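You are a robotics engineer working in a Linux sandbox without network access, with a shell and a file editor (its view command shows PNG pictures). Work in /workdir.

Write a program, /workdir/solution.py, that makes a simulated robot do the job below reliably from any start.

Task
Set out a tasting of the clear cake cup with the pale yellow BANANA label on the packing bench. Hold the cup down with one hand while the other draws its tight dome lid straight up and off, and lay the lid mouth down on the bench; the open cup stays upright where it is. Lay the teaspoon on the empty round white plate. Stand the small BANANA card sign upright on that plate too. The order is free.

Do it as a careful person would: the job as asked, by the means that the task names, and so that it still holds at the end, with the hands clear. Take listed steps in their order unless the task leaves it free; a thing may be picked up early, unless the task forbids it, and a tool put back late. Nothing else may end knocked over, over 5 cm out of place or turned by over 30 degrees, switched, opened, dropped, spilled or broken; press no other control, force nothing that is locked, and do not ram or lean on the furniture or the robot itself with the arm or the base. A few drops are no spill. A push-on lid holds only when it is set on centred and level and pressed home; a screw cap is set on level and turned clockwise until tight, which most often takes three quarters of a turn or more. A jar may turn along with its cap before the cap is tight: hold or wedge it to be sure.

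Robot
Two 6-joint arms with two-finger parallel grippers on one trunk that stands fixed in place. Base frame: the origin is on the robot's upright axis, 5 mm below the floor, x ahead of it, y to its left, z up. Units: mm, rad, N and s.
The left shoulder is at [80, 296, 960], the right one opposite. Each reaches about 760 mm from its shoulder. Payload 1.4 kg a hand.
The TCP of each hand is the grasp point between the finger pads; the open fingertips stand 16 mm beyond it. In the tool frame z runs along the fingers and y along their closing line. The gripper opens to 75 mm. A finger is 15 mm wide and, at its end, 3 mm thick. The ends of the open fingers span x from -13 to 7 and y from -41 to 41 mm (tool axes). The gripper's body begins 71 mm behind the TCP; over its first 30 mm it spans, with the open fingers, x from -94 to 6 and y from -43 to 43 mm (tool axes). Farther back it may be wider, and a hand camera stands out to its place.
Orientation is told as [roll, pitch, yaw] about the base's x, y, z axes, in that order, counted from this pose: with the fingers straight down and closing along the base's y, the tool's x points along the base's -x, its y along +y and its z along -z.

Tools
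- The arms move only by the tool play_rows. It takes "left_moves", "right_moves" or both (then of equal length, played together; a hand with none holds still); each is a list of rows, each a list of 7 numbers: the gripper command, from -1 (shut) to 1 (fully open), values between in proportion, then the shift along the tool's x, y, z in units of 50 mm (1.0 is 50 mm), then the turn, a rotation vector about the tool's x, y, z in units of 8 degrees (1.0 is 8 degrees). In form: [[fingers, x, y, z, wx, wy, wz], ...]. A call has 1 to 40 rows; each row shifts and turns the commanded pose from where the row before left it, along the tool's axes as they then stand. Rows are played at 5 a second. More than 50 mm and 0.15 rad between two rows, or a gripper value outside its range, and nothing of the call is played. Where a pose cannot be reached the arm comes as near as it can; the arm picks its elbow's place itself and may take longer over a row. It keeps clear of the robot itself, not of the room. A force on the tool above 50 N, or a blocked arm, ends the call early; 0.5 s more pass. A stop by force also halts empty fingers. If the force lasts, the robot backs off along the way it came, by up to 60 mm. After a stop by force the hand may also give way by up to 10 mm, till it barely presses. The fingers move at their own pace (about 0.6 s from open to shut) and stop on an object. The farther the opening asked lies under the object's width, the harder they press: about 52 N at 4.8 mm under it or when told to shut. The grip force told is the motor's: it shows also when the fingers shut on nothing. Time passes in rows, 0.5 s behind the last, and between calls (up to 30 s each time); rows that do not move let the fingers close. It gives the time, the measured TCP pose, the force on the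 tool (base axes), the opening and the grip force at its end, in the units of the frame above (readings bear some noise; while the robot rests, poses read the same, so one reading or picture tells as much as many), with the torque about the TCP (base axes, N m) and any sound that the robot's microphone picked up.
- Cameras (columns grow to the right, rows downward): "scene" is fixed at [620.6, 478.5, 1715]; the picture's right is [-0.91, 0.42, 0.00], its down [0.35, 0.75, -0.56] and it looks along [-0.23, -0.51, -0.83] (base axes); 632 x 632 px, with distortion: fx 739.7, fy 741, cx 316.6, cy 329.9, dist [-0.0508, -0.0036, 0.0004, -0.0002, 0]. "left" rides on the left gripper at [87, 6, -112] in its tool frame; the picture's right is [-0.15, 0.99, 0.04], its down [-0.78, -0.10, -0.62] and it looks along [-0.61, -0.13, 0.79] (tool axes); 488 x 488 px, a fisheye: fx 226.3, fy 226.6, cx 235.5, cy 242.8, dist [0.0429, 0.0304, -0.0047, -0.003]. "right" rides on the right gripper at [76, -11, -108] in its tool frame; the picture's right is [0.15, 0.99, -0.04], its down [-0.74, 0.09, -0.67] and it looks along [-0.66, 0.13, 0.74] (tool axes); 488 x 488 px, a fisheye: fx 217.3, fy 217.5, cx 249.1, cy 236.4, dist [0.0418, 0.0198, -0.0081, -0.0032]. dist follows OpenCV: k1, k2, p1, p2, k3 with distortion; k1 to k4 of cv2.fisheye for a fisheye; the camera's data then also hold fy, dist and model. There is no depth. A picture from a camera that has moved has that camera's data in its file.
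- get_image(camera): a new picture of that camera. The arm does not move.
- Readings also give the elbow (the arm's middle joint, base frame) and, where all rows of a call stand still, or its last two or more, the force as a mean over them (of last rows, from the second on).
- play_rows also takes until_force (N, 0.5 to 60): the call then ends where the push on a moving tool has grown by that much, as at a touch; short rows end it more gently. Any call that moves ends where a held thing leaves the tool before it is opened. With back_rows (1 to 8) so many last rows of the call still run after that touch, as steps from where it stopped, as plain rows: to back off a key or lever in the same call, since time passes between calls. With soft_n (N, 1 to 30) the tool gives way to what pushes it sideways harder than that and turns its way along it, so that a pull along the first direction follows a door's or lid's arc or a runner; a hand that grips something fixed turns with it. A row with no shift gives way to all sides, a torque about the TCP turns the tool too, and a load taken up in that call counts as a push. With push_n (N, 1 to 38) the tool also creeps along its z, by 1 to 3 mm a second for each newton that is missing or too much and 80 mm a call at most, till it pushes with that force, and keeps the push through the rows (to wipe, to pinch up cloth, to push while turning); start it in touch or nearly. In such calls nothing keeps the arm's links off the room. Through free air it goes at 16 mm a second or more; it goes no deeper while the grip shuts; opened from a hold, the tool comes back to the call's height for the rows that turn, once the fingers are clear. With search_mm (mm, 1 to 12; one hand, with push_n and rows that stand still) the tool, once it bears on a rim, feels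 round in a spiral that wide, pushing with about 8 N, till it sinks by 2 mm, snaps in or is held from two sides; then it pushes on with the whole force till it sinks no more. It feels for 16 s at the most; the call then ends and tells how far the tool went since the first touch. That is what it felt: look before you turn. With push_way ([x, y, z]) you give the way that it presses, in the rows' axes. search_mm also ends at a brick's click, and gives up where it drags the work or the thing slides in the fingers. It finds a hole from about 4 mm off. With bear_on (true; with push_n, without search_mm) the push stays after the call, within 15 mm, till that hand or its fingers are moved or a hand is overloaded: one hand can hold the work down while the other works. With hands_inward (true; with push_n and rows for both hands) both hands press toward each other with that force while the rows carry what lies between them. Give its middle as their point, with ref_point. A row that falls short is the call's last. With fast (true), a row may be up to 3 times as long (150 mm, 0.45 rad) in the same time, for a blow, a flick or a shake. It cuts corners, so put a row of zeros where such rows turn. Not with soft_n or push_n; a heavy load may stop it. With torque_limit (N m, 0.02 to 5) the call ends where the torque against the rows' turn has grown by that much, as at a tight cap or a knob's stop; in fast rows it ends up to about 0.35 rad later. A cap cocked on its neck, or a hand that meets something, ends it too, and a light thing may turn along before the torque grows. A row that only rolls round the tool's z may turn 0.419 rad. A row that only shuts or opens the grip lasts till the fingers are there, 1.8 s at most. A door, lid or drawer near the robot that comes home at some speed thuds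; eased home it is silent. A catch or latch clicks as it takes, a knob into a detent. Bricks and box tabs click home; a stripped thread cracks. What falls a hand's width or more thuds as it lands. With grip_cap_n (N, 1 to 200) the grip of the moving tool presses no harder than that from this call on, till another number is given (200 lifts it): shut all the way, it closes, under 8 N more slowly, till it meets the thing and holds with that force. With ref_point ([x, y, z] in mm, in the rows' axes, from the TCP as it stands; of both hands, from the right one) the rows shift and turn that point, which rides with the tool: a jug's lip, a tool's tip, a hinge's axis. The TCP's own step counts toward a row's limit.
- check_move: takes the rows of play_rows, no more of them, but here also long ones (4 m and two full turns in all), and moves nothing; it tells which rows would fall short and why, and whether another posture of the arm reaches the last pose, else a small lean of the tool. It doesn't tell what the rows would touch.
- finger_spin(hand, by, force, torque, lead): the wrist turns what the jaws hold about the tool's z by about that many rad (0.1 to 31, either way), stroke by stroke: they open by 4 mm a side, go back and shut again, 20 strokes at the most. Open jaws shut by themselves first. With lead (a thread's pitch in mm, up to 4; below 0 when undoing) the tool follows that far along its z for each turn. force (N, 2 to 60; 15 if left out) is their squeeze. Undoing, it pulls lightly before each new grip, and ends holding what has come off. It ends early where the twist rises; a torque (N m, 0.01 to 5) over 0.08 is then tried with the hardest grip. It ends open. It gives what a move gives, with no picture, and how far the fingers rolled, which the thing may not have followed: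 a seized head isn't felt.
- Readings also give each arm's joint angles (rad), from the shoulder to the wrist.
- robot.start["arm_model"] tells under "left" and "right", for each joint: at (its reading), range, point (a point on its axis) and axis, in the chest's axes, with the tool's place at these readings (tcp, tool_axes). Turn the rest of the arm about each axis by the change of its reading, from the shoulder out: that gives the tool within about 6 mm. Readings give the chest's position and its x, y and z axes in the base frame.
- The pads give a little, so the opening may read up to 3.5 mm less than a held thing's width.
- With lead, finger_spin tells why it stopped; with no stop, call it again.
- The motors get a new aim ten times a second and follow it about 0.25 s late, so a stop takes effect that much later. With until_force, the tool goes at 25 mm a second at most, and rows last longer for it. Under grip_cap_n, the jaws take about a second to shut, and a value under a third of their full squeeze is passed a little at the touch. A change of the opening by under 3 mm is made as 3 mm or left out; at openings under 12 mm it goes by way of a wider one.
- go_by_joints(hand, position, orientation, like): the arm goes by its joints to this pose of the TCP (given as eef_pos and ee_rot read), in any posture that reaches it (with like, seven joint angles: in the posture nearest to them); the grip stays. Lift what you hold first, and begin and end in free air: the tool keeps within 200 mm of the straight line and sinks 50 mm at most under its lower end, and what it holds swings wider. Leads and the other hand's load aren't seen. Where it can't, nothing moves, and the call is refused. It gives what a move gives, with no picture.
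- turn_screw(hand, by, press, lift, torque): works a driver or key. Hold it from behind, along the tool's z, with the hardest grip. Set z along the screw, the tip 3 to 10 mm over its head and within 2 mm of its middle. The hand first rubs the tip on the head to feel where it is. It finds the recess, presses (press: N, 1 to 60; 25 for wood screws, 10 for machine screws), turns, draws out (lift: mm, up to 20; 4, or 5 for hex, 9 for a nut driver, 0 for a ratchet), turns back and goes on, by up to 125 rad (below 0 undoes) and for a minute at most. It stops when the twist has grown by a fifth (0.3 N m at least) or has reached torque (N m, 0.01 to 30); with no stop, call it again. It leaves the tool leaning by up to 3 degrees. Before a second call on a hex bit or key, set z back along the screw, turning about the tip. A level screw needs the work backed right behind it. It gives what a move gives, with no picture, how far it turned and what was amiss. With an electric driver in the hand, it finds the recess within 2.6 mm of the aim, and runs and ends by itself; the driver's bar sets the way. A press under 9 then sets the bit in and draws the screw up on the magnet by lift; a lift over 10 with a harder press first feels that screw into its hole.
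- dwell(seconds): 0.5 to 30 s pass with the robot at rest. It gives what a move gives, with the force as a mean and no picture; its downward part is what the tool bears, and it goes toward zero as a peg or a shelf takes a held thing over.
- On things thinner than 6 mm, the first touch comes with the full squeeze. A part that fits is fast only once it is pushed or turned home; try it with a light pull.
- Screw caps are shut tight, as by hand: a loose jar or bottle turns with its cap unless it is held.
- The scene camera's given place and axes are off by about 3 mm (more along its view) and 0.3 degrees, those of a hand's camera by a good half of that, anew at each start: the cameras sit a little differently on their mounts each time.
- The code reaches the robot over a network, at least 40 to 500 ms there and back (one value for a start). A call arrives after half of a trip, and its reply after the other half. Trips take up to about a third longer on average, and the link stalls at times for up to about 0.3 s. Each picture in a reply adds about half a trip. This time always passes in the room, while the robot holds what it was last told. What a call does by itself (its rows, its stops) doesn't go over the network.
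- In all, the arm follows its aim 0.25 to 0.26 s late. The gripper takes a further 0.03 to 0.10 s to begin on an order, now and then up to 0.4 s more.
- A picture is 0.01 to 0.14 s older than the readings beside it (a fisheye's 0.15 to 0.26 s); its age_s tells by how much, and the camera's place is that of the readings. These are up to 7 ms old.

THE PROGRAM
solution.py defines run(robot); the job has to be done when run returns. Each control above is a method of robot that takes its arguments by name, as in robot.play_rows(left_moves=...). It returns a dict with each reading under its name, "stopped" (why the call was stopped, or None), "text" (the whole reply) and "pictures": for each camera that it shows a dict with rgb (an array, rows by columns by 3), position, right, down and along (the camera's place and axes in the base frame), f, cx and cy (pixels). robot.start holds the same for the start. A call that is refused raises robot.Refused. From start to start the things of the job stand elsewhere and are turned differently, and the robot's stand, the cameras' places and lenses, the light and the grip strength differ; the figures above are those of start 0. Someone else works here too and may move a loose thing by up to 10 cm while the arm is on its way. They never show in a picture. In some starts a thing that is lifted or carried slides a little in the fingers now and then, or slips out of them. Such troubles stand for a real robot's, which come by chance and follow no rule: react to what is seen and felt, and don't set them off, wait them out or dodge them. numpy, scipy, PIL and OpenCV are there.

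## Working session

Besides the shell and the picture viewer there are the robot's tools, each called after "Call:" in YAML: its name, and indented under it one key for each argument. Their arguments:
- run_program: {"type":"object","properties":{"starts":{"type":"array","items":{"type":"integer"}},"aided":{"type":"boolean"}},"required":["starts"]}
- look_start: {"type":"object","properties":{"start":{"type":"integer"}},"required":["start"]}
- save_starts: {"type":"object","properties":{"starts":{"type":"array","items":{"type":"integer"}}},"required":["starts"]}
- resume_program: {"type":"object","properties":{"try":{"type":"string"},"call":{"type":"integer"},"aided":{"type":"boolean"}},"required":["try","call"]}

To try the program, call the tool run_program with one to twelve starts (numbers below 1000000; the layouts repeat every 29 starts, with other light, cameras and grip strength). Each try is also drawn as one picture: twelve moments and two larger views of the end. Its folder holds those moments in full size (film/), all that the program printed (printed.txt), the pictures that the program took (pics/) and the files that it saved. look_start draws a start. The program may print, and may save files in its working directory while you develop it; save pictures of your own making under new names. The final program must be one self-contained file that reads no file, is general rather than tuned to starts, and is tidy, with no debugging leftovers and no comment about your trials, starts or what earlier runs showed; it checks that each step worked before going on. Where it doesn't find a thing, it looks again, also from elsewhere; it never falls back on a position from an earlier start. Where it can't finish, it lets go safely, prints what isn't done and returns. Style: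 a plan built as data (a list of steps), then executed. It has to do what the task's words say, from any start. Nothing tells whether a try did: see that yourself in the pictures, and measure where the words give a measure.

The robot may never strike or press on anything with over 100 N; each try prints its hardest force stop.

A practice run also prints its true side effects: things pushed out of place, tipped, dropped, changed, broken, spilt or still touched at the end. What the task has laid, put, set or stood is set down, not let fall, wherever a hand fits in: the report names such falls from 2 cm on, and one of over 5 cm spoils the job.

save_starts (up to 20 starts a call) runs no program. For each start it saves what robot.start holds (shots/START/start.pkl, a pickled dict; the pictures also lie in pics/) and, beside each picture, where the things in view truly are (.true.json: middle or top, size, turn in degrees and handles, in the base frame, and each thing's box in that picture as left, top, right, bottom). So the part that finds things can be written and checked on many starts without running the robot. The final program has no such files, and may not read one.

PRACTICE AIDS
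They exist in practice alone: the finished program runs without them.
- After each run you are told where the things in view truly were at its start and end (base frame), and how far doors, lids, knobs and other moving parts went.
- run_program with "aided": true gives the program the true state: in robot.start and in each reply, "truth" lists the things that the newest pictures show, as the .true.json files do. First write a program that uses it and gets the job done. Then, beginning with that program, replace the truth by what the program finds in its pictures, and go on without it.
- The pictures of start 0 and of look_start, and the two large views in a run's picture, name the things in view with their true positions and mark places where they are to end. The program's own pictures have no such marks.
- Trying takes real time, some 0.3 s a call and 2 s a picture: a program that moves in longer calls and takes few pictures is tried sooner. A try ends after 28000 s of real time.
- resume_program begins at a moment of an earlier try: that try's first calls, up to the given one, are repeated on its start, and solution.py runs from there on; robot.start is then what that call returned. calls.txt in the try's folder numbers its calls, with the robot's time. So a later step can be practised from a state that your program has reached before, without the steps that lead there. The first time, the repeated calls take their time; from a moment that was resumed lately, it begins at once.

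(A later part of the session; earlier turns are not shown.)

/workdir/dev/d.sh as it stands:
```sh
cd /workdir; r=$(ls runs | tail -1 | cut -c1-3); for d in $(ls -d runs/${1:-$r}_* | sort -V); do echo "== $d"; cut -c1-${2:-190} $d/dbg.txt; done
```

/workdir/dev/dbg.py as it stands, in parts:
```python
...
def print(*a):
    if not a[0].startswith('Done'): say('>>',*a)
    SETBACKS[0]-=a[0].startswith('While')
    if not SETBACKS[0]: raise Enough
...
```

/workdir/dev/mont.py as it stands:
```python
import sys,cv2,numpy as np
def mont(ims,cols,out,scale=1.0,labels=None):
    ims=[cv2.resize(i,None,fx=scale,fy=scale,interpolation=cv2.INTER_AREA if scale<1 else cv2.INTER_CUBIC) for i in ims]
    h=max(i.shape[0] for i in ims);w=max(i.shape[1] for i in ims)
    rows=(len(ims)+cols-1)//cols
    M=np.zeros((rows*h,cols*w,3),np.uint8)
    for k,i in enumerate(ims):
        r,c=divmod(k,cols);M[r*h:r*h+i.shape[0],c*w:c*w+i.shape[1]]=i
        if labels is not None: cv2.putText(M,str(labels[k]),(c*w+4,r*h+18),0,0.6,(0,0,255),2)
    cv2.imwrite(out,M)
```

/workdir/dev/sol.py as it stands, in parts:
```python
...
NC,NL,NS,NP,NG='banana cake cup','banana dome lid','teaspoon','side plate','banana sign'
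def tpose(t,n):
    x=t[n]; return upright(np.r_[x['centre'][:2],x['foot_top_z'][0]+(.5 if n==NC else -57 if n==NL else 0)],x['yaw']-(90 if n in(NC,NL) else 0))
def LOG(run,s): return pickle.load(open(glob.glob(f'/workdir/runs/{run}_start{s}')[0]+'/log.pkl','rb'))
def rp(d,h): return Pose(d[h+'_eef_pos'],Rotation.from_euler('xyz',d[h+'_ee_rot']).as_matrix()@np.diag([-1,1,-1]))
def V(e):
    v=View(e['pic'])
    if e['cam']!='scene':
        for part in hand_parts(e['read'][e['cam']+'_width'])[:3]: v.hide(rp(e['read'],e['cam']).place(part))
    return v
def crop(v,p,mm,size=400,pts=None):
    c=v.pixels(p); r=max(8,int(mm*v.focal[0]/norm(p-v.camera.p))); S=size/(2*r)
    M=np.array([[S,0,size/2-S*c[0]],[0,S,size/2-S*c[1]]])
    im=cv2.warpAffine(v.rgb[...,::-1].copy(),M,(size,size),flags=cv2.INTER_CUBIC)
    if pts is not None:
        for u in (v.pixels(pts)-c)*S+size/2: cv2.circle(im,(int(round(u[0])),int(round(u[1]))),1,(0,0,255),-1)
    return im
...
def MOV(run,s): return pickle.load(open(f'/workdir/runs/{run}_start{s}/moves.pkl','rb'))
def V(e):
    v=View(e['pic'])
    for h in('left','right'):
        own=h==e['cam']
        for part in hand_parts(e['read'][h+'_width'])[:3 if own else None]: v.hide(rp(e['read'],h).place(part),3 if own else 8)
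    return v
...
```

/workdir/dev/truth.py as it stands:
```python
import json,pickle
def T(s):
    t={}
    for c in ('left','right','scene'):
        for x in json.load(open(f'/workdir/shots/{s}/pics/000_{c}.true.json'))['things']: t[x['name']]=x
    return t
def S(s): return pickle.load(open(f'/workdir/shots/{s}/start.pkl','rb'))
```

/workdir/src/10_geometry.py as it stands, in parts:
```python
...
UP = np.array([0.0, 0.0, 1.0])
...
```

Call:
run_program:
  starts: [23,7,15,18,14,3]
  aided: true

```text
start 23: the program ran to its end; ended at 286 s after 255 calls; force stops 0; side effects: cup banana was pushed out of place; cake plate was pushed out of place; cake plate hangs over the edge; cup banana was moved or tipped; picture: runs/041_start23/film.png
truly, at the start (base frame, mm): banana cake cup middle [510.0, 287.0, 927.0], turned -90.0 degrees; teaspoon middle [513.0, 144.0, 906.0], turned 143.0 degrees; side plate middle [492.0, -77.0, 909.0], turned 121.0 degrees; banana sign middle [523.0, -272.0, 924.0], turned 163.0 degrees; small banana cake middle [510.0, 287.0, 933.0], turned -62.0 degrees; banana dome lid middle [510.0, 287.0, 974.0], turned -90.0 degrees; glass of glaze middle [642.0, 93.0, 941.0], turned 146.0 degrees; left bench cupboard door middle [390.0, 172.0, 509.0], turned to 0.0 degrees (shut 0.0, open 108.0); right bench cupboard door middle [447.0, -391.0, 509.0], turned to 0.0 degrees (shut 0.0, open 108.0); spare silk sunflower middle [754.0, -262.0, 950.0], turned 96.0 degrees; bud pot middle [752.0, -263.0, 925.0], turned 96.0 degrees
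truly, at the end (base frame, mm): banana cake cup middle [589.0, 204.0, 927.0], turned -64.0 degrees; teaspoon middle [434.0, -171.0, 913.0], turned -153.0 degrees; side plate middle [448.0, -193.0, 909.0], turned 144.0 degrees; banana sign middle [530.0, -291.0, 924.0], turned -169.0 degrees; banana dome lid middle [557.0, 93.0, 917.0], turned -80.0 degrees; small banana cake middle [589.0, 203.0, 933.0], turned -36.0 degrees; glass of glaze middle [642.0, 93.0, 941.0], turned 146.0 degrees; microwave timer dial middle [771.0, 102.0, 996.0], turned to 0.0 degrees (shut 0.0, open 300.0); cream jug middle [732.0, -90.0, 949.0], turned 170.0 degrees; microwave power dial middle [771.0, 102.0, 1093.0], turned to 180.0 degrees (shut 0.0, open 180.0); microwave door middle [775.0, 334.0, 1040.0], turned to 0.0 degrees (shut 0.0, open 100.0); left bench cupboard door middle [390.0, 172.0, 509.0], turned to 0.0 degrees (shut 0.0, open 108.0)
truly, parts that move: left bench cupboard door turns from 0 (shut) to 108 (open) degrees: 0 at the start, 0 to 0 on the way, 0 at the end; right bench cupboard door turns from 0 (shut) to 108 (open) degrees: 0 at the start, 0 to 0 on the way, 0 at the end; microwave door turns from 0 (shut) to 100 (open) degrees: 0 at the start, 0 to 0 on the way, 0 at the end; microwave power dial turns from 0 (shut) to 180 (open) degrees: 180 at the start, 180 to 180 on the way, 180 at the end; microwave timer dial turns from 0 (shut) to 300 (open) degrees: 0 at the start, 0 to 0 on the way, 0 at the end; microwave turntable turns from 0 (shut) to 90 (open) degrees: 0 at the start, 0 to 0 on the way, 0 at the end; stand mixer beater turns from 0 (shut) to 180 (open) degrees: 0 at the start, 0 to 0 on the way, 0 at the end

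start 7: the program ran to its end; ended at 322 s after 238 calls; force stops 0; side effects: none; picture: runs/041_start7/film.png
truly, at the start (base frame, mm): banana cake cup middle [511.0, 146.0, 938.0], turned -79.0 degrees; teaspoon middle [409.0, 35.0, 917.0], turned 135.0 degrees; side plate middle [460.0, -155.0, 920.0], turned 89.0 degrees; banana sign middle [514.0, -306.0, 935.0], turned -132.0 degrees; banana dome lid middle [511.0, 146.0, 984.0], turned -79.0 degrees; small banana cake middle [511.0, 146.0, 944.0], turned -51.0 degrees; carrot dome lid middle [595.0, -594.0, 984.0], turned -57.0 degrees; small carrot cake middle [595.0, -594.0, 944.0], turned -130.0 degrees; carrot cake cup middle [595.0, -594.0, 938.0], turned -57.0 degrees
truly, at the end (base frame, mm): banana cake cup middle [504.0, 112.0, 938.0], turned -83.0 degrees; teaspoon middle [420.0, -152.0, 925.0], turned -88.0 degrees; side plate middle [458.0, -156.0, 920.0], turned 88.0 degrees; banana sign middle [482.0, -151.0, 941.0], turned 124.0 degrees; small banana cake middle [503.0, 112.0, 944.0], turned -55.0 degrees; spare silk sunflower middle [682.0, -376.0, 960.0], turned 89.0 degrees; cream jug middle [648.0, -198.0, 960.0], turned -138.0 degrees; banana dome lid middle [634.0, 195.0, 928.0], turned -9.0 degrees; bud pot middle [679.0, -376.0, 936.0], turned 89.0 degrees; carrot dome lid middle [595.0, -594.0, 984.0], turned -57.0 degrees; small carrot cake middle [595.0, -594.0, 944.0], turned -130.0 degrees; carrot cake cup middle [595.0, -594.0, 938.0], turned -57.0 degrees; microwave door middle [768.0, 214.0, 1051.0], turned to 0.0 degrees (shut 0.0, open 100.0); glass of glaze middle [668.0, -82.0, 952.0], turned 67.0 degrees
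truly, parts that move: microwave door turns from 0 (shut) to 100 (open) degrees: 0 at the start, 0 to 0 on the way, 0 at the end; microwave power dial turns from 0 (shut) to 180 (open) degrees: 180 at the start, 180 to 180 on the way, 180 at the end; microwave timer dial turns from 0 (shut) to 300 (open) degrees: 0 at the start, 0 to 0 on the way, 0 at the end; stand mixer beater turns from 0 (shut) to 180 (open) degrees: 0 at the start, 0 to 0 on the way, 0 at the end; left bench cupboard door turns from 0 (shut) to 108 (open) degrees: 0 at the start, 0 to 0 on the way, 0 at the end; microwave turntable turns from 0 (shut) to 90 (open) degrees: 0 at the start, 0 to 0 on the way, 0 at the end

start 15: the program ran to its end; ended at 258 s after 211 calls; force stops 0; side effects: none; picture: runs/041_start15/film.png
truly, at the start (base frame, mm): banana cake cup middle [560.0, 266.0, 938.0], turned -67.0 degrees; teaspoon middle [619.0, 184.0, 917.0], turned 7.0 degrees; side plate middle [548.0, -105.0, 920.0], turned 100.0 degrees; banana sign middle [449.0, -288.0, 934.0], turned -49.0 degrees; small banana cake middle [560.0, 266.0, 944.0], turned -39.0 degrees; banana dome lid middle [560.0, 266.0, 985.0], turned -67.0 degrees; left bench cupboard door middle [430.0, 193.0, 520.0], turned to 0.0 degrees (shut 0.0, open 108.0); right bench cupboard door middle [464.0, -373.0, 520.0], turned to 0.0 degrees (shut 0.0, open 108.0)
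truly, at the end (base frame, mm): banana cake cup middle [556.0, 229.0, 938.0], turned -60.0 degrees; teaspoon middle [521.0, -113.0, 923.0], turned -80.0 degrees; side plate middle [548.0, -105.0, 920.0], turned 100.0 degrees; banana sign middle [531.0, -85.0, 947.0], turned 71.0 degrees; small banana cake middle [556.0, 230.0, 944.0], turned -34.0 degrees; banana dome lid middle [585.0, 95.0, 928.0], turned -81.0 degrees; spare silk sunflower middle [777.0, -256.0, 961.0], turned 93.0 degrees; carrot dome lid middle [782.0, -428.0, 985.0], turned -48.0 degrees; bud pot middle [774.0, -256.0, 936.0], turned 93.0 degrees; microwave door middle [821.0, 339.0, 1051.0], turned to 0.0 degrees (shut 0.0, open 100.0)
truly, parts that move: left bench cupboard door turns from 0 (shut) to 108 (open) degrees: 0 at the start, 0 to 0 on the way, 0 at the end; right bench cupboard door turns from 0 (shut) to 108 (open) degrees: 0 at the start, 0 to 0 on the way, 0 at the end; microwave door turns from 0 (shut) to 100 (open) degrees: 0 at the start, 0 to 0 on the way, 0 at the end; microwave power dial turns from 0 (shut) to 180 (open) degrees: 180 at the start, 180 to 180 on the way, 180 at the end; microwave timer dial turns from 0 (shut) to 300 (open) degrees: 0 at the start, 0 to 0 on the way, 0 at the end; stand mixer beater turns from 0 (shut) to 180 (open) degrees: 0 at the start, 0 to 0 on the way, 0 at the end; microwave turntable turns from 0 (shut) to 90 (open) degrees: 0 at the start, 0 to 0 on the way, 0 at the end

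start 18: the program ran to its end; ended at 319 s after 236 calls; force stops 0; side effects: cup banana was moved or tipped; picture: runs/041_start18/film.png
truly, at the start (base frame, mm): banana cake cup middle [567.0, 274.0, 937.0], turned -103.0 degrees; teaspoon middle [525.0, 103.0, 916.0], turned -50.0 degrees; side plate middle [530.0, -65.0, 919.0], turned 76.0 degrees; banana sign middle [555.0, -336.0, 933.0], turned -175.0 degrees; small banana cake middle [567.0, 274.0, 943.0], turned -75.0 degrees; banana dome lid middle [567.0, 274.0, 984.0], turned -103.0 degrees; right bench cupboard door middle [437.0, -391.0, 519.0], turned to 0.0 degrees (shut 0.0, open 108.0); left bench cupboard door middle [440.0, 176.0, 519.0], turned to 0.0 degrees (shut 0.0, open 108.0)
truly, at the end (base frame, mm): banana cake cup middle [556.0, 231.0, 937.0], turned -98.0 degrees; teaspoon middle [497.0, -74.0, 924.0], turned -71.0 degrees; side plate middle [530.0, -65.0, 919.0], turned 76.0 degrees; banana sign middle [539.0, -84.0, 947.0], turned 163.0 degrees; small banana cake middle [556.0, 230.0, 943.0], turned -69.0 degrees; banana dome lid middle [643.0, -443.0, 927.0], turned -126.0 degrees; spare silk sunflower middle [754.0, -302.0, 953.0], turned 86.0 degrees; bud pot middle [754.0, -295.0, 935.0], turned 90.0 degrees
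truly, parts that move: right bench cupboard door turns from 0 (shut) to 108 (open) degrees: 0 at the start, 0 to 0 on the way, 0 at the end; left bench cupboard door turns from 0 (shut) to 108 (open) degrees: 0 at the start, 0 to 0 on the way, 0 at the end; microwave door turns from 0 (shut) to 100 (open) degrees: 0 at the start, 0 to 0 on the way, 0 at the end; microwave power dial turns from 0 (shut) to 180 (open) degrees: 180 at the start, 180 to 180 on the way, 180 at the end; microwave timer dial turns from 0 (shut) to 300 (open) degrees: 0 at the start, 0 to 0 on the way, 0 at the end; stand mixer beater turns from 0 (shut) to 180 (open) degrees: 0 at the start, 0 to 0 on the way, 0 at the end; microwave turntable turns from 0 (shut) to 90 (open) degrees: 0 at the start, 0 to 0 on the way, 0 at the end; cake turntable turns from 0 (shut) to 360 (open) degrees: -0 at the start, -0 to -0 on the way, -0 at the end

start 14: the program ran to its end; ended at 302 s after 226 calls; force stops 0; side effects: none; picture: runs/041_start14/film.png
truly, at the start (base frame, mm): banana cake cup middle [626.0, 349.0, 931.0], turned -108.0 degrees; teaspoon middle [573.0, 223.0, 910.0], turned -176.0 degrees; side plate middle [591.0, 19.0, 913.0], turned 95.0 degrees; banana sign middle [554.0, -268.0, 928.0], turned -118.0 degrees; right bench cupboard door middle [492.0, -317.0, 513.0], turned to 0.0 degrees (shut 0.0, open 108.0); spare silk sunflower middle [812.0, -222.0, 954.0], turned 89.0 degrees; bud pot middle [809.0, -222.0, 929.0], turned 90.0 degrees; small banana cake middle [626.0, 349.0, 937.0], turned -80.0 degrees; carrot cake cup middle [774.0, -501.0, 931.0], turned -39.0 degrees; banana dome lid middle [626.0, 349.0, 978.0], turned -108.0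 degrees; small carrot cake middle [774.0, -501.0, 937.0], turned -112.0 degrees; carrot dome lid middle [774.0, -501.0, 978.0], turned -39.0 degrees
truly, at the end (base frame, mm): banana cake cup middle [602.0, 324.0, 931.0], turned -107.0 degrees; teaspoon middle [608.0, 57.0, 919.0], turned 166.0 degrees; side plate middle [591.0, 20.0, 913.0], turned 95.0 degrees; banana sign middle [601.0, -3.0, 935.0], turned 170.0 degrees; small banana cake middle [602.0, 323.0, 937.0], turned -80.0 degrees; banana dome lid middle [667.0, 191.0, 921.0], turned -41.0 degrees
truly, parts that move: right bench cupboard door turns from 0 (shut) to 108 (open) degrees: 0 at the start, 0 to 0 on the way, 0 at the end; microwave power dial turns from 0 (shut) to 180 (open) degrees: 180 at the start, 180 to 180 on the way, 180 at the end; microwave door turns from 0 (shut) to 100 (open) degrees: 0 at the start, 0 to 0 on the way, 0 at the end; microwave timer dial turns from 0 (shut) to 300 (open) degrees: 0 at the start, 0 to 0 on the way, 0 at the end; left bench cupboard door turns from 0 (shut) to 108 (open) degrees: 0 at the start, 0 to 0 on the way, 0 at the end; microwave turntable turns from 0 (shut) to 90 (open) degrees: 0 at the start, 0 to 0 on the way, 0 at the end

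start 3: the program ran to its end; ended at 336 s after 212 calls; force stops 0; side effects: cup banana was pushed out of place; cup banana was moved or tipped; picture: runs/041_start3/film.png
truly, at the start (base frame, mm): banana cake cup middle [537.0, 323.0, 937.0], turned -76.0 degrees; teaspoon middle [521.0, 182.0, 916.0], turned -145.0 degrees; side plate middle [511.0, -54.0, 919.0], turned 92.0 degrees; banana sign middle [503.0, -332.0, 933.0], turned 92.0 degrees; small banana cake middle [537.0, 323.0, 943.0], turned -48.0 degrees; banana dome lid middle [537.0, 323.0, 983.0], turned -76.0 degrees; left bench cupboard door middle [414.0, 216.0, 519.0], turned to 0.0 degrees (shut 0.0, open 108.0); right bench cupboard door middle [455.0, -349.0, 519.0], turned to 0.0 degrees (shut 0.0, open 108.0); glass of glaze middle [670.0, 105.0, 951.0], turned 122.0 degrees
truly, at the end (base frame, mm): banana cake cup middle [528.0, 258.0, 937.0], turned -94.0 degrees; teaspoon middle [519.0, -19.0, 924.0], turned 176.0 degrees; side plate middle [511.0, -54.0, 919.0], turned 92.0 degrees; banana sign middle [508.0, -75.0, 939.0], turned 172.0 degrees; small banana cake middle [528.0, 259.0, 943.0], turned -59.0 degrees; banana dome lid middle [463.0, 143.0, 927.0], turned -121.0 degrees; glass of glaze middle [670.0, 105.0, 951.0], turned 122.0 degrees; spare silk sunflower middle [766.0, -229.0, 960.0], turned 94.0 degrees; microwave door middle [804.0, 366.0, 1050.0], turned to 0.0 degrees (shut 0.0, open 100.0); carrot dome lid middle [789.0, -415.0, 983.0], turned -35.0 degrees; bud pot middle [763.0, -229.0, 935.0], turned 94.0 degrees
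truly, parts that move: left bench cupboard door turns from 0 (shut) to 108 (open) degrees: 0 at the start, 0 to 0 on the way, 0 at the end; right bench cupboard door turns from 0 (shut) to 108 (open) degrees: 0 at the start, 0 to 0 on the way, 0 at the end; microwave door turns from 0 (shut) to 100 (open) degrees: 0 at the start, 0 to 0 on the way, 0 at the end; microwave power dial turns from 0 (shut) to 180 (open) degrees: 180 at the start, 180 to 180 on the way, 180 at the end; microwave timer dial turns from 0 (shut) to 300 (open) degrees: 0 at the start, 0 to 0 on the way, 0 at the end; microwave turntable turns from 0 (shut) to 90 (open) degrees: 0 at the start, 0 to 0 on the way, 0 at the end
```

```bash
cd /workdir; bash dev/d.sh "" 150 | grep -v ^END
```

```text
== runs/041_start3
take 29 teaspoon left cost 20 dn 55 spot [508.  -9. 919.] 180.0
  w 5.6
  release 61 5.6 teaspoon [515 -11 926] y174 t9
nudge 76 cup [537 323 937] y-76 t0
  at left [3.8 0.7 1.7] 28.0
open 97 left cost 96 s40 t-9 hold -52/46 pinch dn 9 cup [516 284 937] y-88 t0
  at right [ 5.1 -0.4  0.5] 14.0
  pull 126 cup [525 285 937] y-93 t0
    3 0.0 sl 0.0 P [-2  1  0] H [0 0 0] 74.2 55.4 
    3 3.0 sl 0.0 P [-2  0  2] H [0 0 0] 74.2 55.4 
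    3 6.0 sl 0.1 P [0 0 5] H [ 0 -1 -1] 73.9 55.4 
    3 9.0 sl 1.5 P [ 1 -2  7] H [ 1 -4 -2] 73.9 55.4 
   ! 148 stopped in row 2 (left hand): the held thing left the tool; the commanded pose is now the  pop
  after cup [528 258 937] y-94 t0
  lay 153 [470. 150. 852.] 18.0 55.2
take 172 sign right cost 11 dn 65 spot [499. -75. 921.] 170.0
  w 2.0
  release 201 2.0 sign [508 -76 939] y172 t1
== runs/041_start7
take 29 teaspoon right cost 25 dn 65 spot [ 413. -154.  920.] -90.0
  w 5.0
  release 62 2.0 teaspoon [ 417 -153  931] y-97 t86
open 77 left cost 0 s0 t-0 hold -82/46 pinch dn 19 cup [511 146 938] y-79 t0
  at right [4.1 0.1 2.3] 56.0
  pull 107 cup [515 145 938] y-82 t0
    3 0.0 sl 0.0 P [-2  1  0] H [-1  1  0] 71.5 54.0 
    3 3.0 sl 0.0 P [-1  1  2] H [-1  2 -1] 68.0 54.0 
    3 6.0 sl 0.0 P [0 0 4] H [-1  2 -1] 68.0 54.0 
   ! 123 stopped in row 2 (left hand): the held thing left the tool; the commanded pose is now the  None
  after cup [517 141 939] y-82 t2
  pull 137 cup [517 141 939] y-82 t1
    5.5 0.0 sl 0.0 P [-6  6  0] H [-5  3 -2] 69.0 53.8 
    5.5 3.0 sl 0.0 P [-5  6  2] H [-5  2 -3] 69.0 53.8 
    5.5 6.0 sl 0.0 P [-4  6  4] H [-5  3 -4] 68.8 53.8 
    5.5 7.0 sl 8.3 P [-2  5  6] H [ -5   3 -11] 64.5 54.0 
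   ! 155 stopped in row 8 (left hand): the held thing left the tool; the commanded pose is now the  None
  after cup [516 139 940] y-83 t4
  pull 169 cup [516 139 941] y-83 t4
    8 0.0 sl 0.0 P [-7 13  1] H [-4  7  0] 73.2 54.0 
    8 3.0 sl 0.0 P [-6 13  3] H [-5  7  0] 73.2 54.0 
   ! 183 stopped in row 2 (right hand): the held thing left the tool; the commanded pose is now the pop
  after cup [504 112 938] y-83 t0
  lay 188 [434. 276. 853.] 42.0 45.0
>> While trying to draw the lid off the banana cake cup: the lid has slipped out of the fingers.
take 197 sign right cost 57 dn 57 spot [ 464. -149.  922.] 120.0
  w 2.0
  release 227 2.0 sign [ 484 -150  942] y124 t3
== runs/041_start14
take 29 teaspoon left cost 31 dn 55 spot [595.  63. 913.] 170.0
>> While trying to lay the teaspoon on the plate: the teaspoon is not where it was.
  release 34 34.2 teaspoon [547 150 910] y-174 t13
take 45 teaspoon left cost 49 dn 55 spot [600.  63. 909.] 170.0
  w 20.5
  release 74 20.2 teaspoon [608  59 920] y169 t14
nudge 89 cup [626 349 931] y-108 t0
  at left [6.3 1.2 2.8] 37.0
open 112 right cost 128 s24 t3 hold 55/4 pinch dn 20 cup [598 315 931] y-112 t0
  at left [5.1 0.6 2.6] 39.0
  pull 142 cup [603 318 932] y-111 t1
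    3 0.0 sl 0.0 P [ 0 -1  0] H [0 0 0] 0.0 55.1 
    3 3.0 sl 0.7 P [ 0 -1  1] H [ 0  2 -1] 0.0 54.4 
    3 6.0 sl 0.7 P [0 0 2] H [ 1  5 -2] 0.0 54.4 
    3 7.5 sl 3.8 P [0 0 6] H [ 3  6 -3] 0.0 54.4 pop
  after cup [602 324 931] y-107 t0
  lay 163 [668. 204. 846.] 21.0 54.4
take 191 sign right cost 35 dn 50 spot [584.   2. 913.] 170.0
  w 2.2
  release 215 2.2 sign [600  -3 935] y170 t2
== runs/041_start15
take 29 teaspoon left cost 160 dn 48 spot [ 506. -126.  920.] -60.0
  w 1.6
  release 68 1.6 teaspoon [ 509 -128  938] y-67 t85
nudge 83 cup [560 266 938] y-67 t0
  at left [4.3 0.6 1.8] 49.0
open 103 left cost 25 s8 t6 hold -64/46 pinch dn 9 cup [555 262 938] y-58 t0
  at right [ 5.2 -0.6  1.5] 11.0
  pull 134 cup [560 263 938] y-65 t0
    3 0.0 sl 0.0 P [-3  3  0] H [0 0 0] 72.2 54.1 
    3 3.0 sl 0.5 P [-2  3  2] H [ 0  0 -1] 72.0 54.1 
   ! 149 stopped in row 2 (left hand): the held thing left the tool; the commanded pose is now the  pop
  after cup [556 229 938] y-60 t0
  lay 154 [596.  96. 853.] 21.0 54.1
take 177 sign right cost 62 dn 64 spot [ 521. -104.  922.] 80.0
  w 1.8
  release 200 1.8 sign [537 -92 960] y78 t10
== runs/041_start18
take 29 teaspoon left cost 20 dn 55 spot [489. -85. 919.] -60.0
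  w 4.5
  release 62 4.5 teaspoon [488 -80 928] y-64 t11
nudge 79 cup [567 274 937] y-103 t0
  at left [ 5.9 -0.7  2.3] 45.0
open 101 left cost 49 s24 t9 hold -61/46 pinch dn 9 cup [552 256 937] y-92 t0
  at right [ 6.4 -0.2  2. ] 24.0
   ! 117 stopped in row 2 (right hand): the held thing left the tool; the commanded pose is now the None
  pull 136 cup [557 256 937] y-98 t0
    3 0.0 sl 0.0 P [-2  2  0] H [-1  1 -1] 68.7 54.3 
    3 3.0 sl 0.3 P [-1  1  2] H [-1  1 -2] 68.7 54.3 
   ! 150 stopped in row 2 (left hand): the held thing left the tool; the commanded pose is now the  pop
  after cup [556 231 937] y-98 t0
  lay 155 [ 650. -444.  852.] 16.0 54.3
take 183 sign right cost 41 dn 57 spot [539. -54. 921.] 140.0
>> While trying to stand the sign on the plate: the sign is not where it was.
  release 187 47.7 sign [ 614 -259  933] y-175 t0
take 198 sign right cost 28 dn 52 spot [526. -81. 922.] 160.0
  w 1.8
  release 225 1.8 sign [541 -90 956] y160 t3
== runs/041_start23
take 29 teaspoon left cost 24 dn 60 spot [504. -36. 909.] 160.0
>> While trying to lay the teaspoon on the plate: the teaspoon is not where it was.
  release 33 34.2 teaspoon [561 172 906] y148 t13
take 44 teaspoon left cost 72 dn 59 spot [508. -35. 905.] 160.0
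  w 3.5
   ! 66 stopped in row 1 (left hand): the held thing left the tool; the commanded pose is now the  None
>> While trying to lay the teaspoon on the plate: a move was stopped: stopped in row 1 (left hand): the held thing left the tool; the commanded pose i
  release 67 0.0 teaspoon [516 -62 906] y173 t5
take 78 teaspoon right cost 20 dn 65 spot [ 427. -165.  911.] -150.0
  w 5.1
  release 112 5.1 teaspoon [ 436 -161  914] y-149 t3
open 127 left cost 76 s0 t0 hold -57/46 pinch dn 9 cup [510 287 927] y-90 t0
  at right [3.8 0.3 1.1] 23.0
  pull 160 cup [515 286 927] y-94 t0
    3 0.0 sl 0.0 P [-2  2  0] H [0 1 0] 69.1 54.1 
    3 3.0 sl 0.0 P [-2  2  2] H [ 0  1 -1] 68.5 54.1 
    3 6.0 sl 0.9 P [0 0 4] H [ 0  1 -3] 68.2 54.1 
   ! 179 stopped in row 1 (left hand): the held thing left the tool; the commanded pose is now the  None
  after cup [520 280 927] y-94 t0
  pull 190 cup [520 280 927] y-94 t0
    5.5 0.0 sl 0.0 P [-7  5  1] H [-3  2  0] 72.0 54.1 
    5.5 3.0 sl 0.0 P [-7  5  3] H [-4  2 -1] 72.0 54.1 
    5.5 6.0 sl 7.1 P [-4  3  4] H [ -4   3 -10] 65.6 54.1 
   ! 206 stopped in row 10 (left hand): the held thing left the tool; the commanded pose is now the None
  after cup [522 274 927] y-96 t1
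  pull 216 cup [524 272 927] y-96 t1
    8 0.0 sl 0.0 P [-13  10   1] H [-8  6 -3] 70.4 54.1 
    8 3.0 sl 0.5 P [-13  10   3] H [-9  6 -3] 70.4 54.1 
    8 6.0 sl 0.5 P [-11   9   5] H [-9  6 -4] 70.4 54.1 
   ! 235 stopped in row 2 (left hand): the held thing left the tool; the commanded pose is now the  pop
  after cup [519 230 927] y-89 t0
  lay 240 [488. 114. 842.] -1.0 54.1
   ! 255 stopped in row 3 (right hand): the held thing left the tool; the commanded pose is now the None
>> While trying to draw the lid off the banana cake cup: a move was stopped: stopped in row 3 (right hand): the held thing left the tool; the commande
ENOUGH
```

View /workdir/runs/041_start23/film.png

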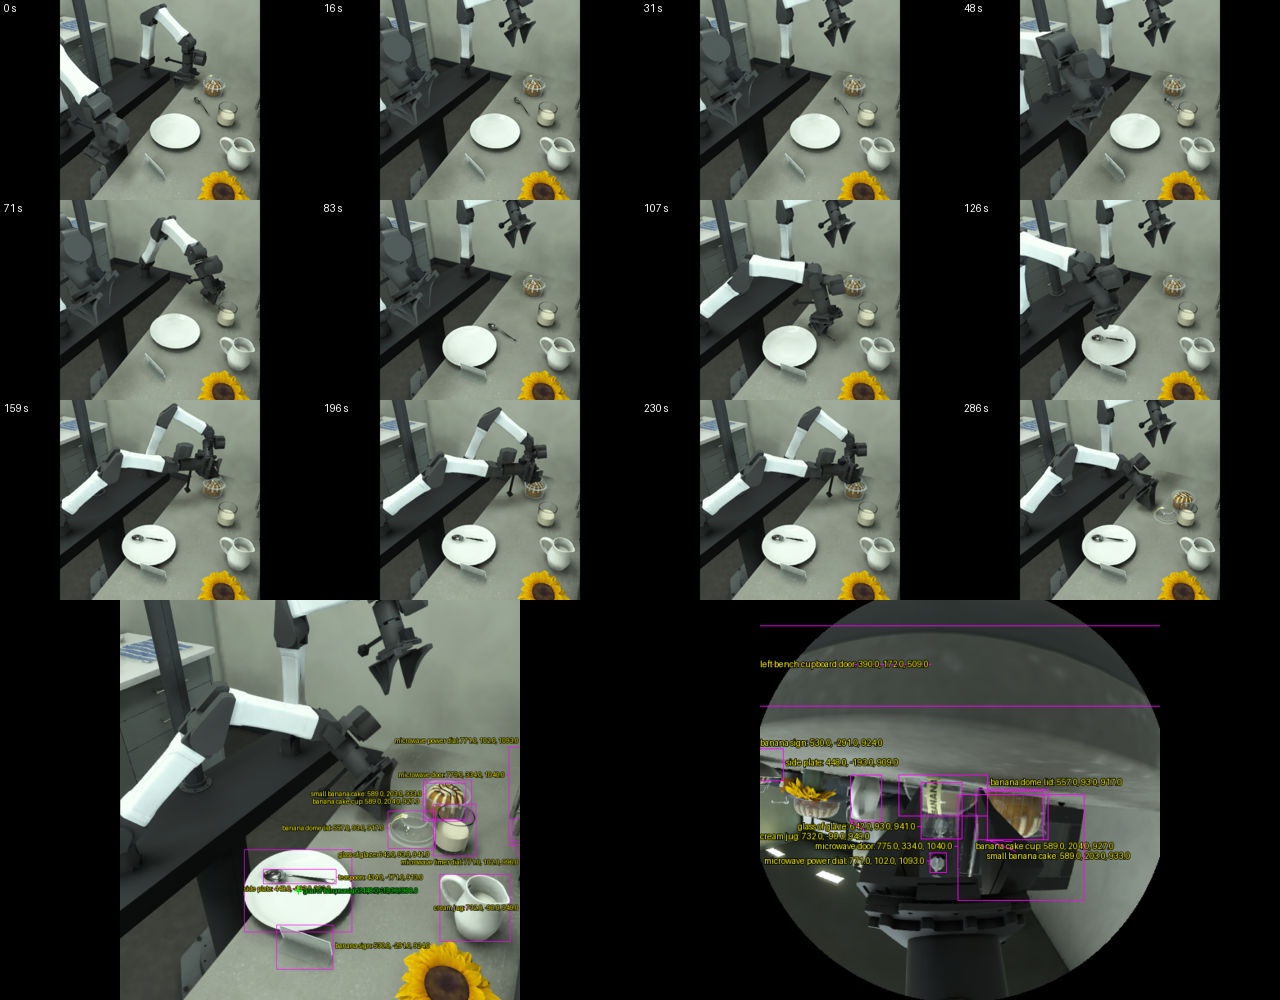

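```bash
cd /workdir; cat > dev/mv.py <<'E'
exec(open('/workdir/dev/sol.py').read())
run,s,a,b=sys.argv[1],*map(int,sys.argv[2:5]); H=sys.argv[5:] or ['left','right']
for n,k,r in MOV(run,s):
    if a<=n<=b:
        o=[str(n)]
        for h in H:
            m=k.get(h+'_moves'); P=rp(r,h)
            d=(P.R@np.sum(np.array(m)[:,1:4],0)*50).round().astype(int) if m else '-'
            o.append(f"{h[0]} {len(m) if m else 0} {d} {P.p.round().astype(int)} w{r[h+'_width']} F{np.int32(r[h+'_wrist_force'])}")
        print(*o,'STOP' if r['stopped'] else '',r.get('heard') or '')
E
python3 dev/mv.py 041 23 56 69 left; python3 dev/mv.py 041 23 241 256 right; python3 dev/mv.py 041 15 128 136 left;  python3 dev/mv.py 041 15 148 153 left
```

```text
56 l 1 [-1  0 -6] [557 170 929] w33.6 F[-7  2 -1]  
57 l 2 [ 0  0 -3] [557 170 929] w33.6 F[-1  0  0]  
58 l 2 [ 0  0 -3] [558 169 925] w33.6 F[ 0 -1  1]  
59 l 2 [ 0  0 -4] [559 169 922] w33.6 F[0 0 2]  
60 l 2 [ 0  0 -4] [558 169 918] w33.6 F[0 0 1]  
61 l 2 [ 0  0 -4] [558 169 917] w33.6 F[ 3 -2  5]  
62 l 2 [ 0  0 -4] [558 169 917] w33.6 F[ 4 -2  6]  
63 l 2 [0 0 0] [560 168 914] w1.6 F[0 0 1]  
64 l 4 [ 0  0 30] [556 170 929] w3.5 F[-2  0 -1]  
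65 l 20 [ -59 -186   41] [507 -33 964] w1.3 F[-6  5  0]  
66 l 1 [-1 -2 -8] [507 -34 952] w0.0 F[0 0 0] STOP 
68 l 2 [0 0 0] [507 -34 952] w22.1 F[ 2 -1  1]  
69 l 8 [-19   7  72] [500 -30 985] w22.1 F[-3  3  0]  
241 r 17 [ -85 -129  -55] [ 494  131 1015] w54.1 F[4 7 3]  
242 r 4 [ -7 -12 -37] [ 492  125 1013] w54.1 F[3 8 9]  
243 r 3 [ -3  -4 -29] [ 490  125 1011] w54.1 F[-3 -4  6]  
244 r 3 [ -1  -3 -27] [491 120 997] w53.8 F[ 0  1 10]  
245 r 2 [ -3   0 -16] [491 120 997] w53.8 F[-3 -2 11]  
246 r 2 [ 0  0 -4] [491 120 996] w53.8 F[ 0  1 14]  
247 r 2 [ 0  0 -4] [491 120 996] w53.8 F[ 0  1 15]  
248 r 2 [ 0  0 -4] [491 120 995] w53.8 F[-1  1 15]  
249 r 2 [ 0  0 -4] [491 120 994] w53.8 F[-1  1 14]  
250 r 2 [ 0  0 -4] [492 121 994] w53.8 F[ 0  0 16]  
251 r 2 [ 0  0 -4] [492 121 993] w53.8 F[-1  0 16]  
252 r 2 [ 0  0 -4] [493 121 992] w53.8 F[ 0  0 16]  
253 r 2 [0 0 0] [493 121 992] w54.4 F[ 0  1 16]  
254 r 2 [ 2  2 -5] [493 121 991] w54.4 F[-1 -1 17]  
255 r 3 [-2 -3 14] [472 100 923] w47.0 F[0 1 0] STOP 
128 l 1 [1 1 1] [529 318 969] w74.8 F[-3 -2 -2]  
130 l 3 [ 10 -21  -7] [539 300 964] w75.0 F[5 5 0]  
131 l 1 [ 0 -3 -2] [539 300 963] w75.0 F[0 2 0]  
132 l 1 [ 0 -3 -2] [539 300 963] w75.0 F[1 4 1]  
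133 l 1 [ 0 -2 -2] [539 299 962] w75.0 F[-1  1  0]  
134 l 1 [ 0 -1 -1] [540 298 962] w75.0 F[-1  0  0]  
135 l 6 [-4 -3  4] [539 298 962] w75.0 F[0 3 0]  
136 l 2 [0 0 0] [539 298 962] w72.5 F[2 4 0]  
148 l 2 [ 0  0 -2] [540 299 960] w72.0 F[-3  3  2]  
149 l 2 [ 0  0 -2] [536 284 952] w61.0 F[0 0 0] STOP pop
150 l 12 [ 3  4 10] [538 286 959] w61.0 F[-1 -1  0]  
151 l 2 [0 0 0] [537 287 959] w75.0 F[-2 -1 -1]  
153 l 9 [-30  62  71] [ 507  349 1026] w75.0 F[1 0 0]  
```

```bash
cd /workdir; grep -h END runs/041_*/dbg.txt | cut -c60-200; cat > dev/n3.py <<'E'
exec(open('/workdir/dev/sol.py').read())
ims=[]
for s in eval(sys.argv[2]):
    L=LOG(sys.argv[1],s); rel=[e for e in L if e['tag']=='set_down'][-3:]
    for e in (rel[1],rel[2],L[-3],L[-1]):
        ims.append(crop(V(e),tpose(e['truth'],NP).p+UP*20,115,330))
mont(ims,4,'/workdir/dev/z.png',1)
E
python3 dev/n3.py 041 "(15,18)"; python3 dev/mv.py 041 18 207 226 right
```

```text
| teaspoon [608  57 919] y166 t14 | sign [601  -3 935] y170 t0 | plate [591  20 913] y95 t0
 teaspoon [ 521 -113  923] y-80 t5 | sign [531 -85 947] y71 t10 | plate [ 548 -105  920] y100 t0
t0 | teaspoon [497 -74 924] y-71 t10 | sign [539 -84 947] y163 t14 | plate [530 -65 919] y76 t0
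| teaspoon [519 -19 924] y176 t13 | sign [508 -75 939] y172 t0 | plate [511 -54 919] y92 t0
| teaspoon [ 420 -152  925] y-88 t14 | sign [ 482 -151  941] y124 t0 | plate [ 458 -156  920] y88 t0
207 r 12 [-31 185  38] [521 -74 990] w1.8 F[-4 -2 -4]  
208 r 1 [ 0 -3  5] [520 -74 991] w1.8 F[ 0  0 -2]  
209 r 1 [ 0 -2  5] [520 -77 996] w1.8 F[ 0  0 -1]  
211 r 2 [  0  -4 -17] [520 -82 983] w1.8 F[5 3 1]  
212 r 1 [ 0  1 -4] [520 -81 981] w1.8 F[5 3 2]  
214 r 1 [ 0  0 -6] [520 -81 979] w1.8 F[2 2 1]  
215 r 1 [ 0  0 -5] [521 -82 976] w1.8 F[2 3 2]  
216 r 1 [ 0  0 -2] [521 -82 975] w1.8 F[1 0 0]  
217 r 1 [ 0  0 -1] [521 -82 974] w1.8 F[-3 -1 -1]  
218 r 2 [ 0  0 -3] [520 -81 973] w1.8 F[-1  0  0]  
219 r 2 [ 0  0 -3] [521 -80 971] w1.8 F[3 2 2]  
220 r 2 [ 0  0 -4] [521 -81 965] w1.8 F[0 0 1]  
221 r 2 [ 0  0 -3] [522 -80 963] w1.8 F[1 1 2]  
222 r 2 [-1  0 -4] [521 -81 958] w1.8 F[1 2 2]  
223 r 2 [ 0  0 -3] [521 -80 957] w1.8 F[2 1 1]  
224 r 2 [ 0  0 -4] [525 -79 957] w1.8 F[2 1 3]  
226 r 2 [0 0 0] [525 -78 957] w24.0 F[0 0 2]  
```

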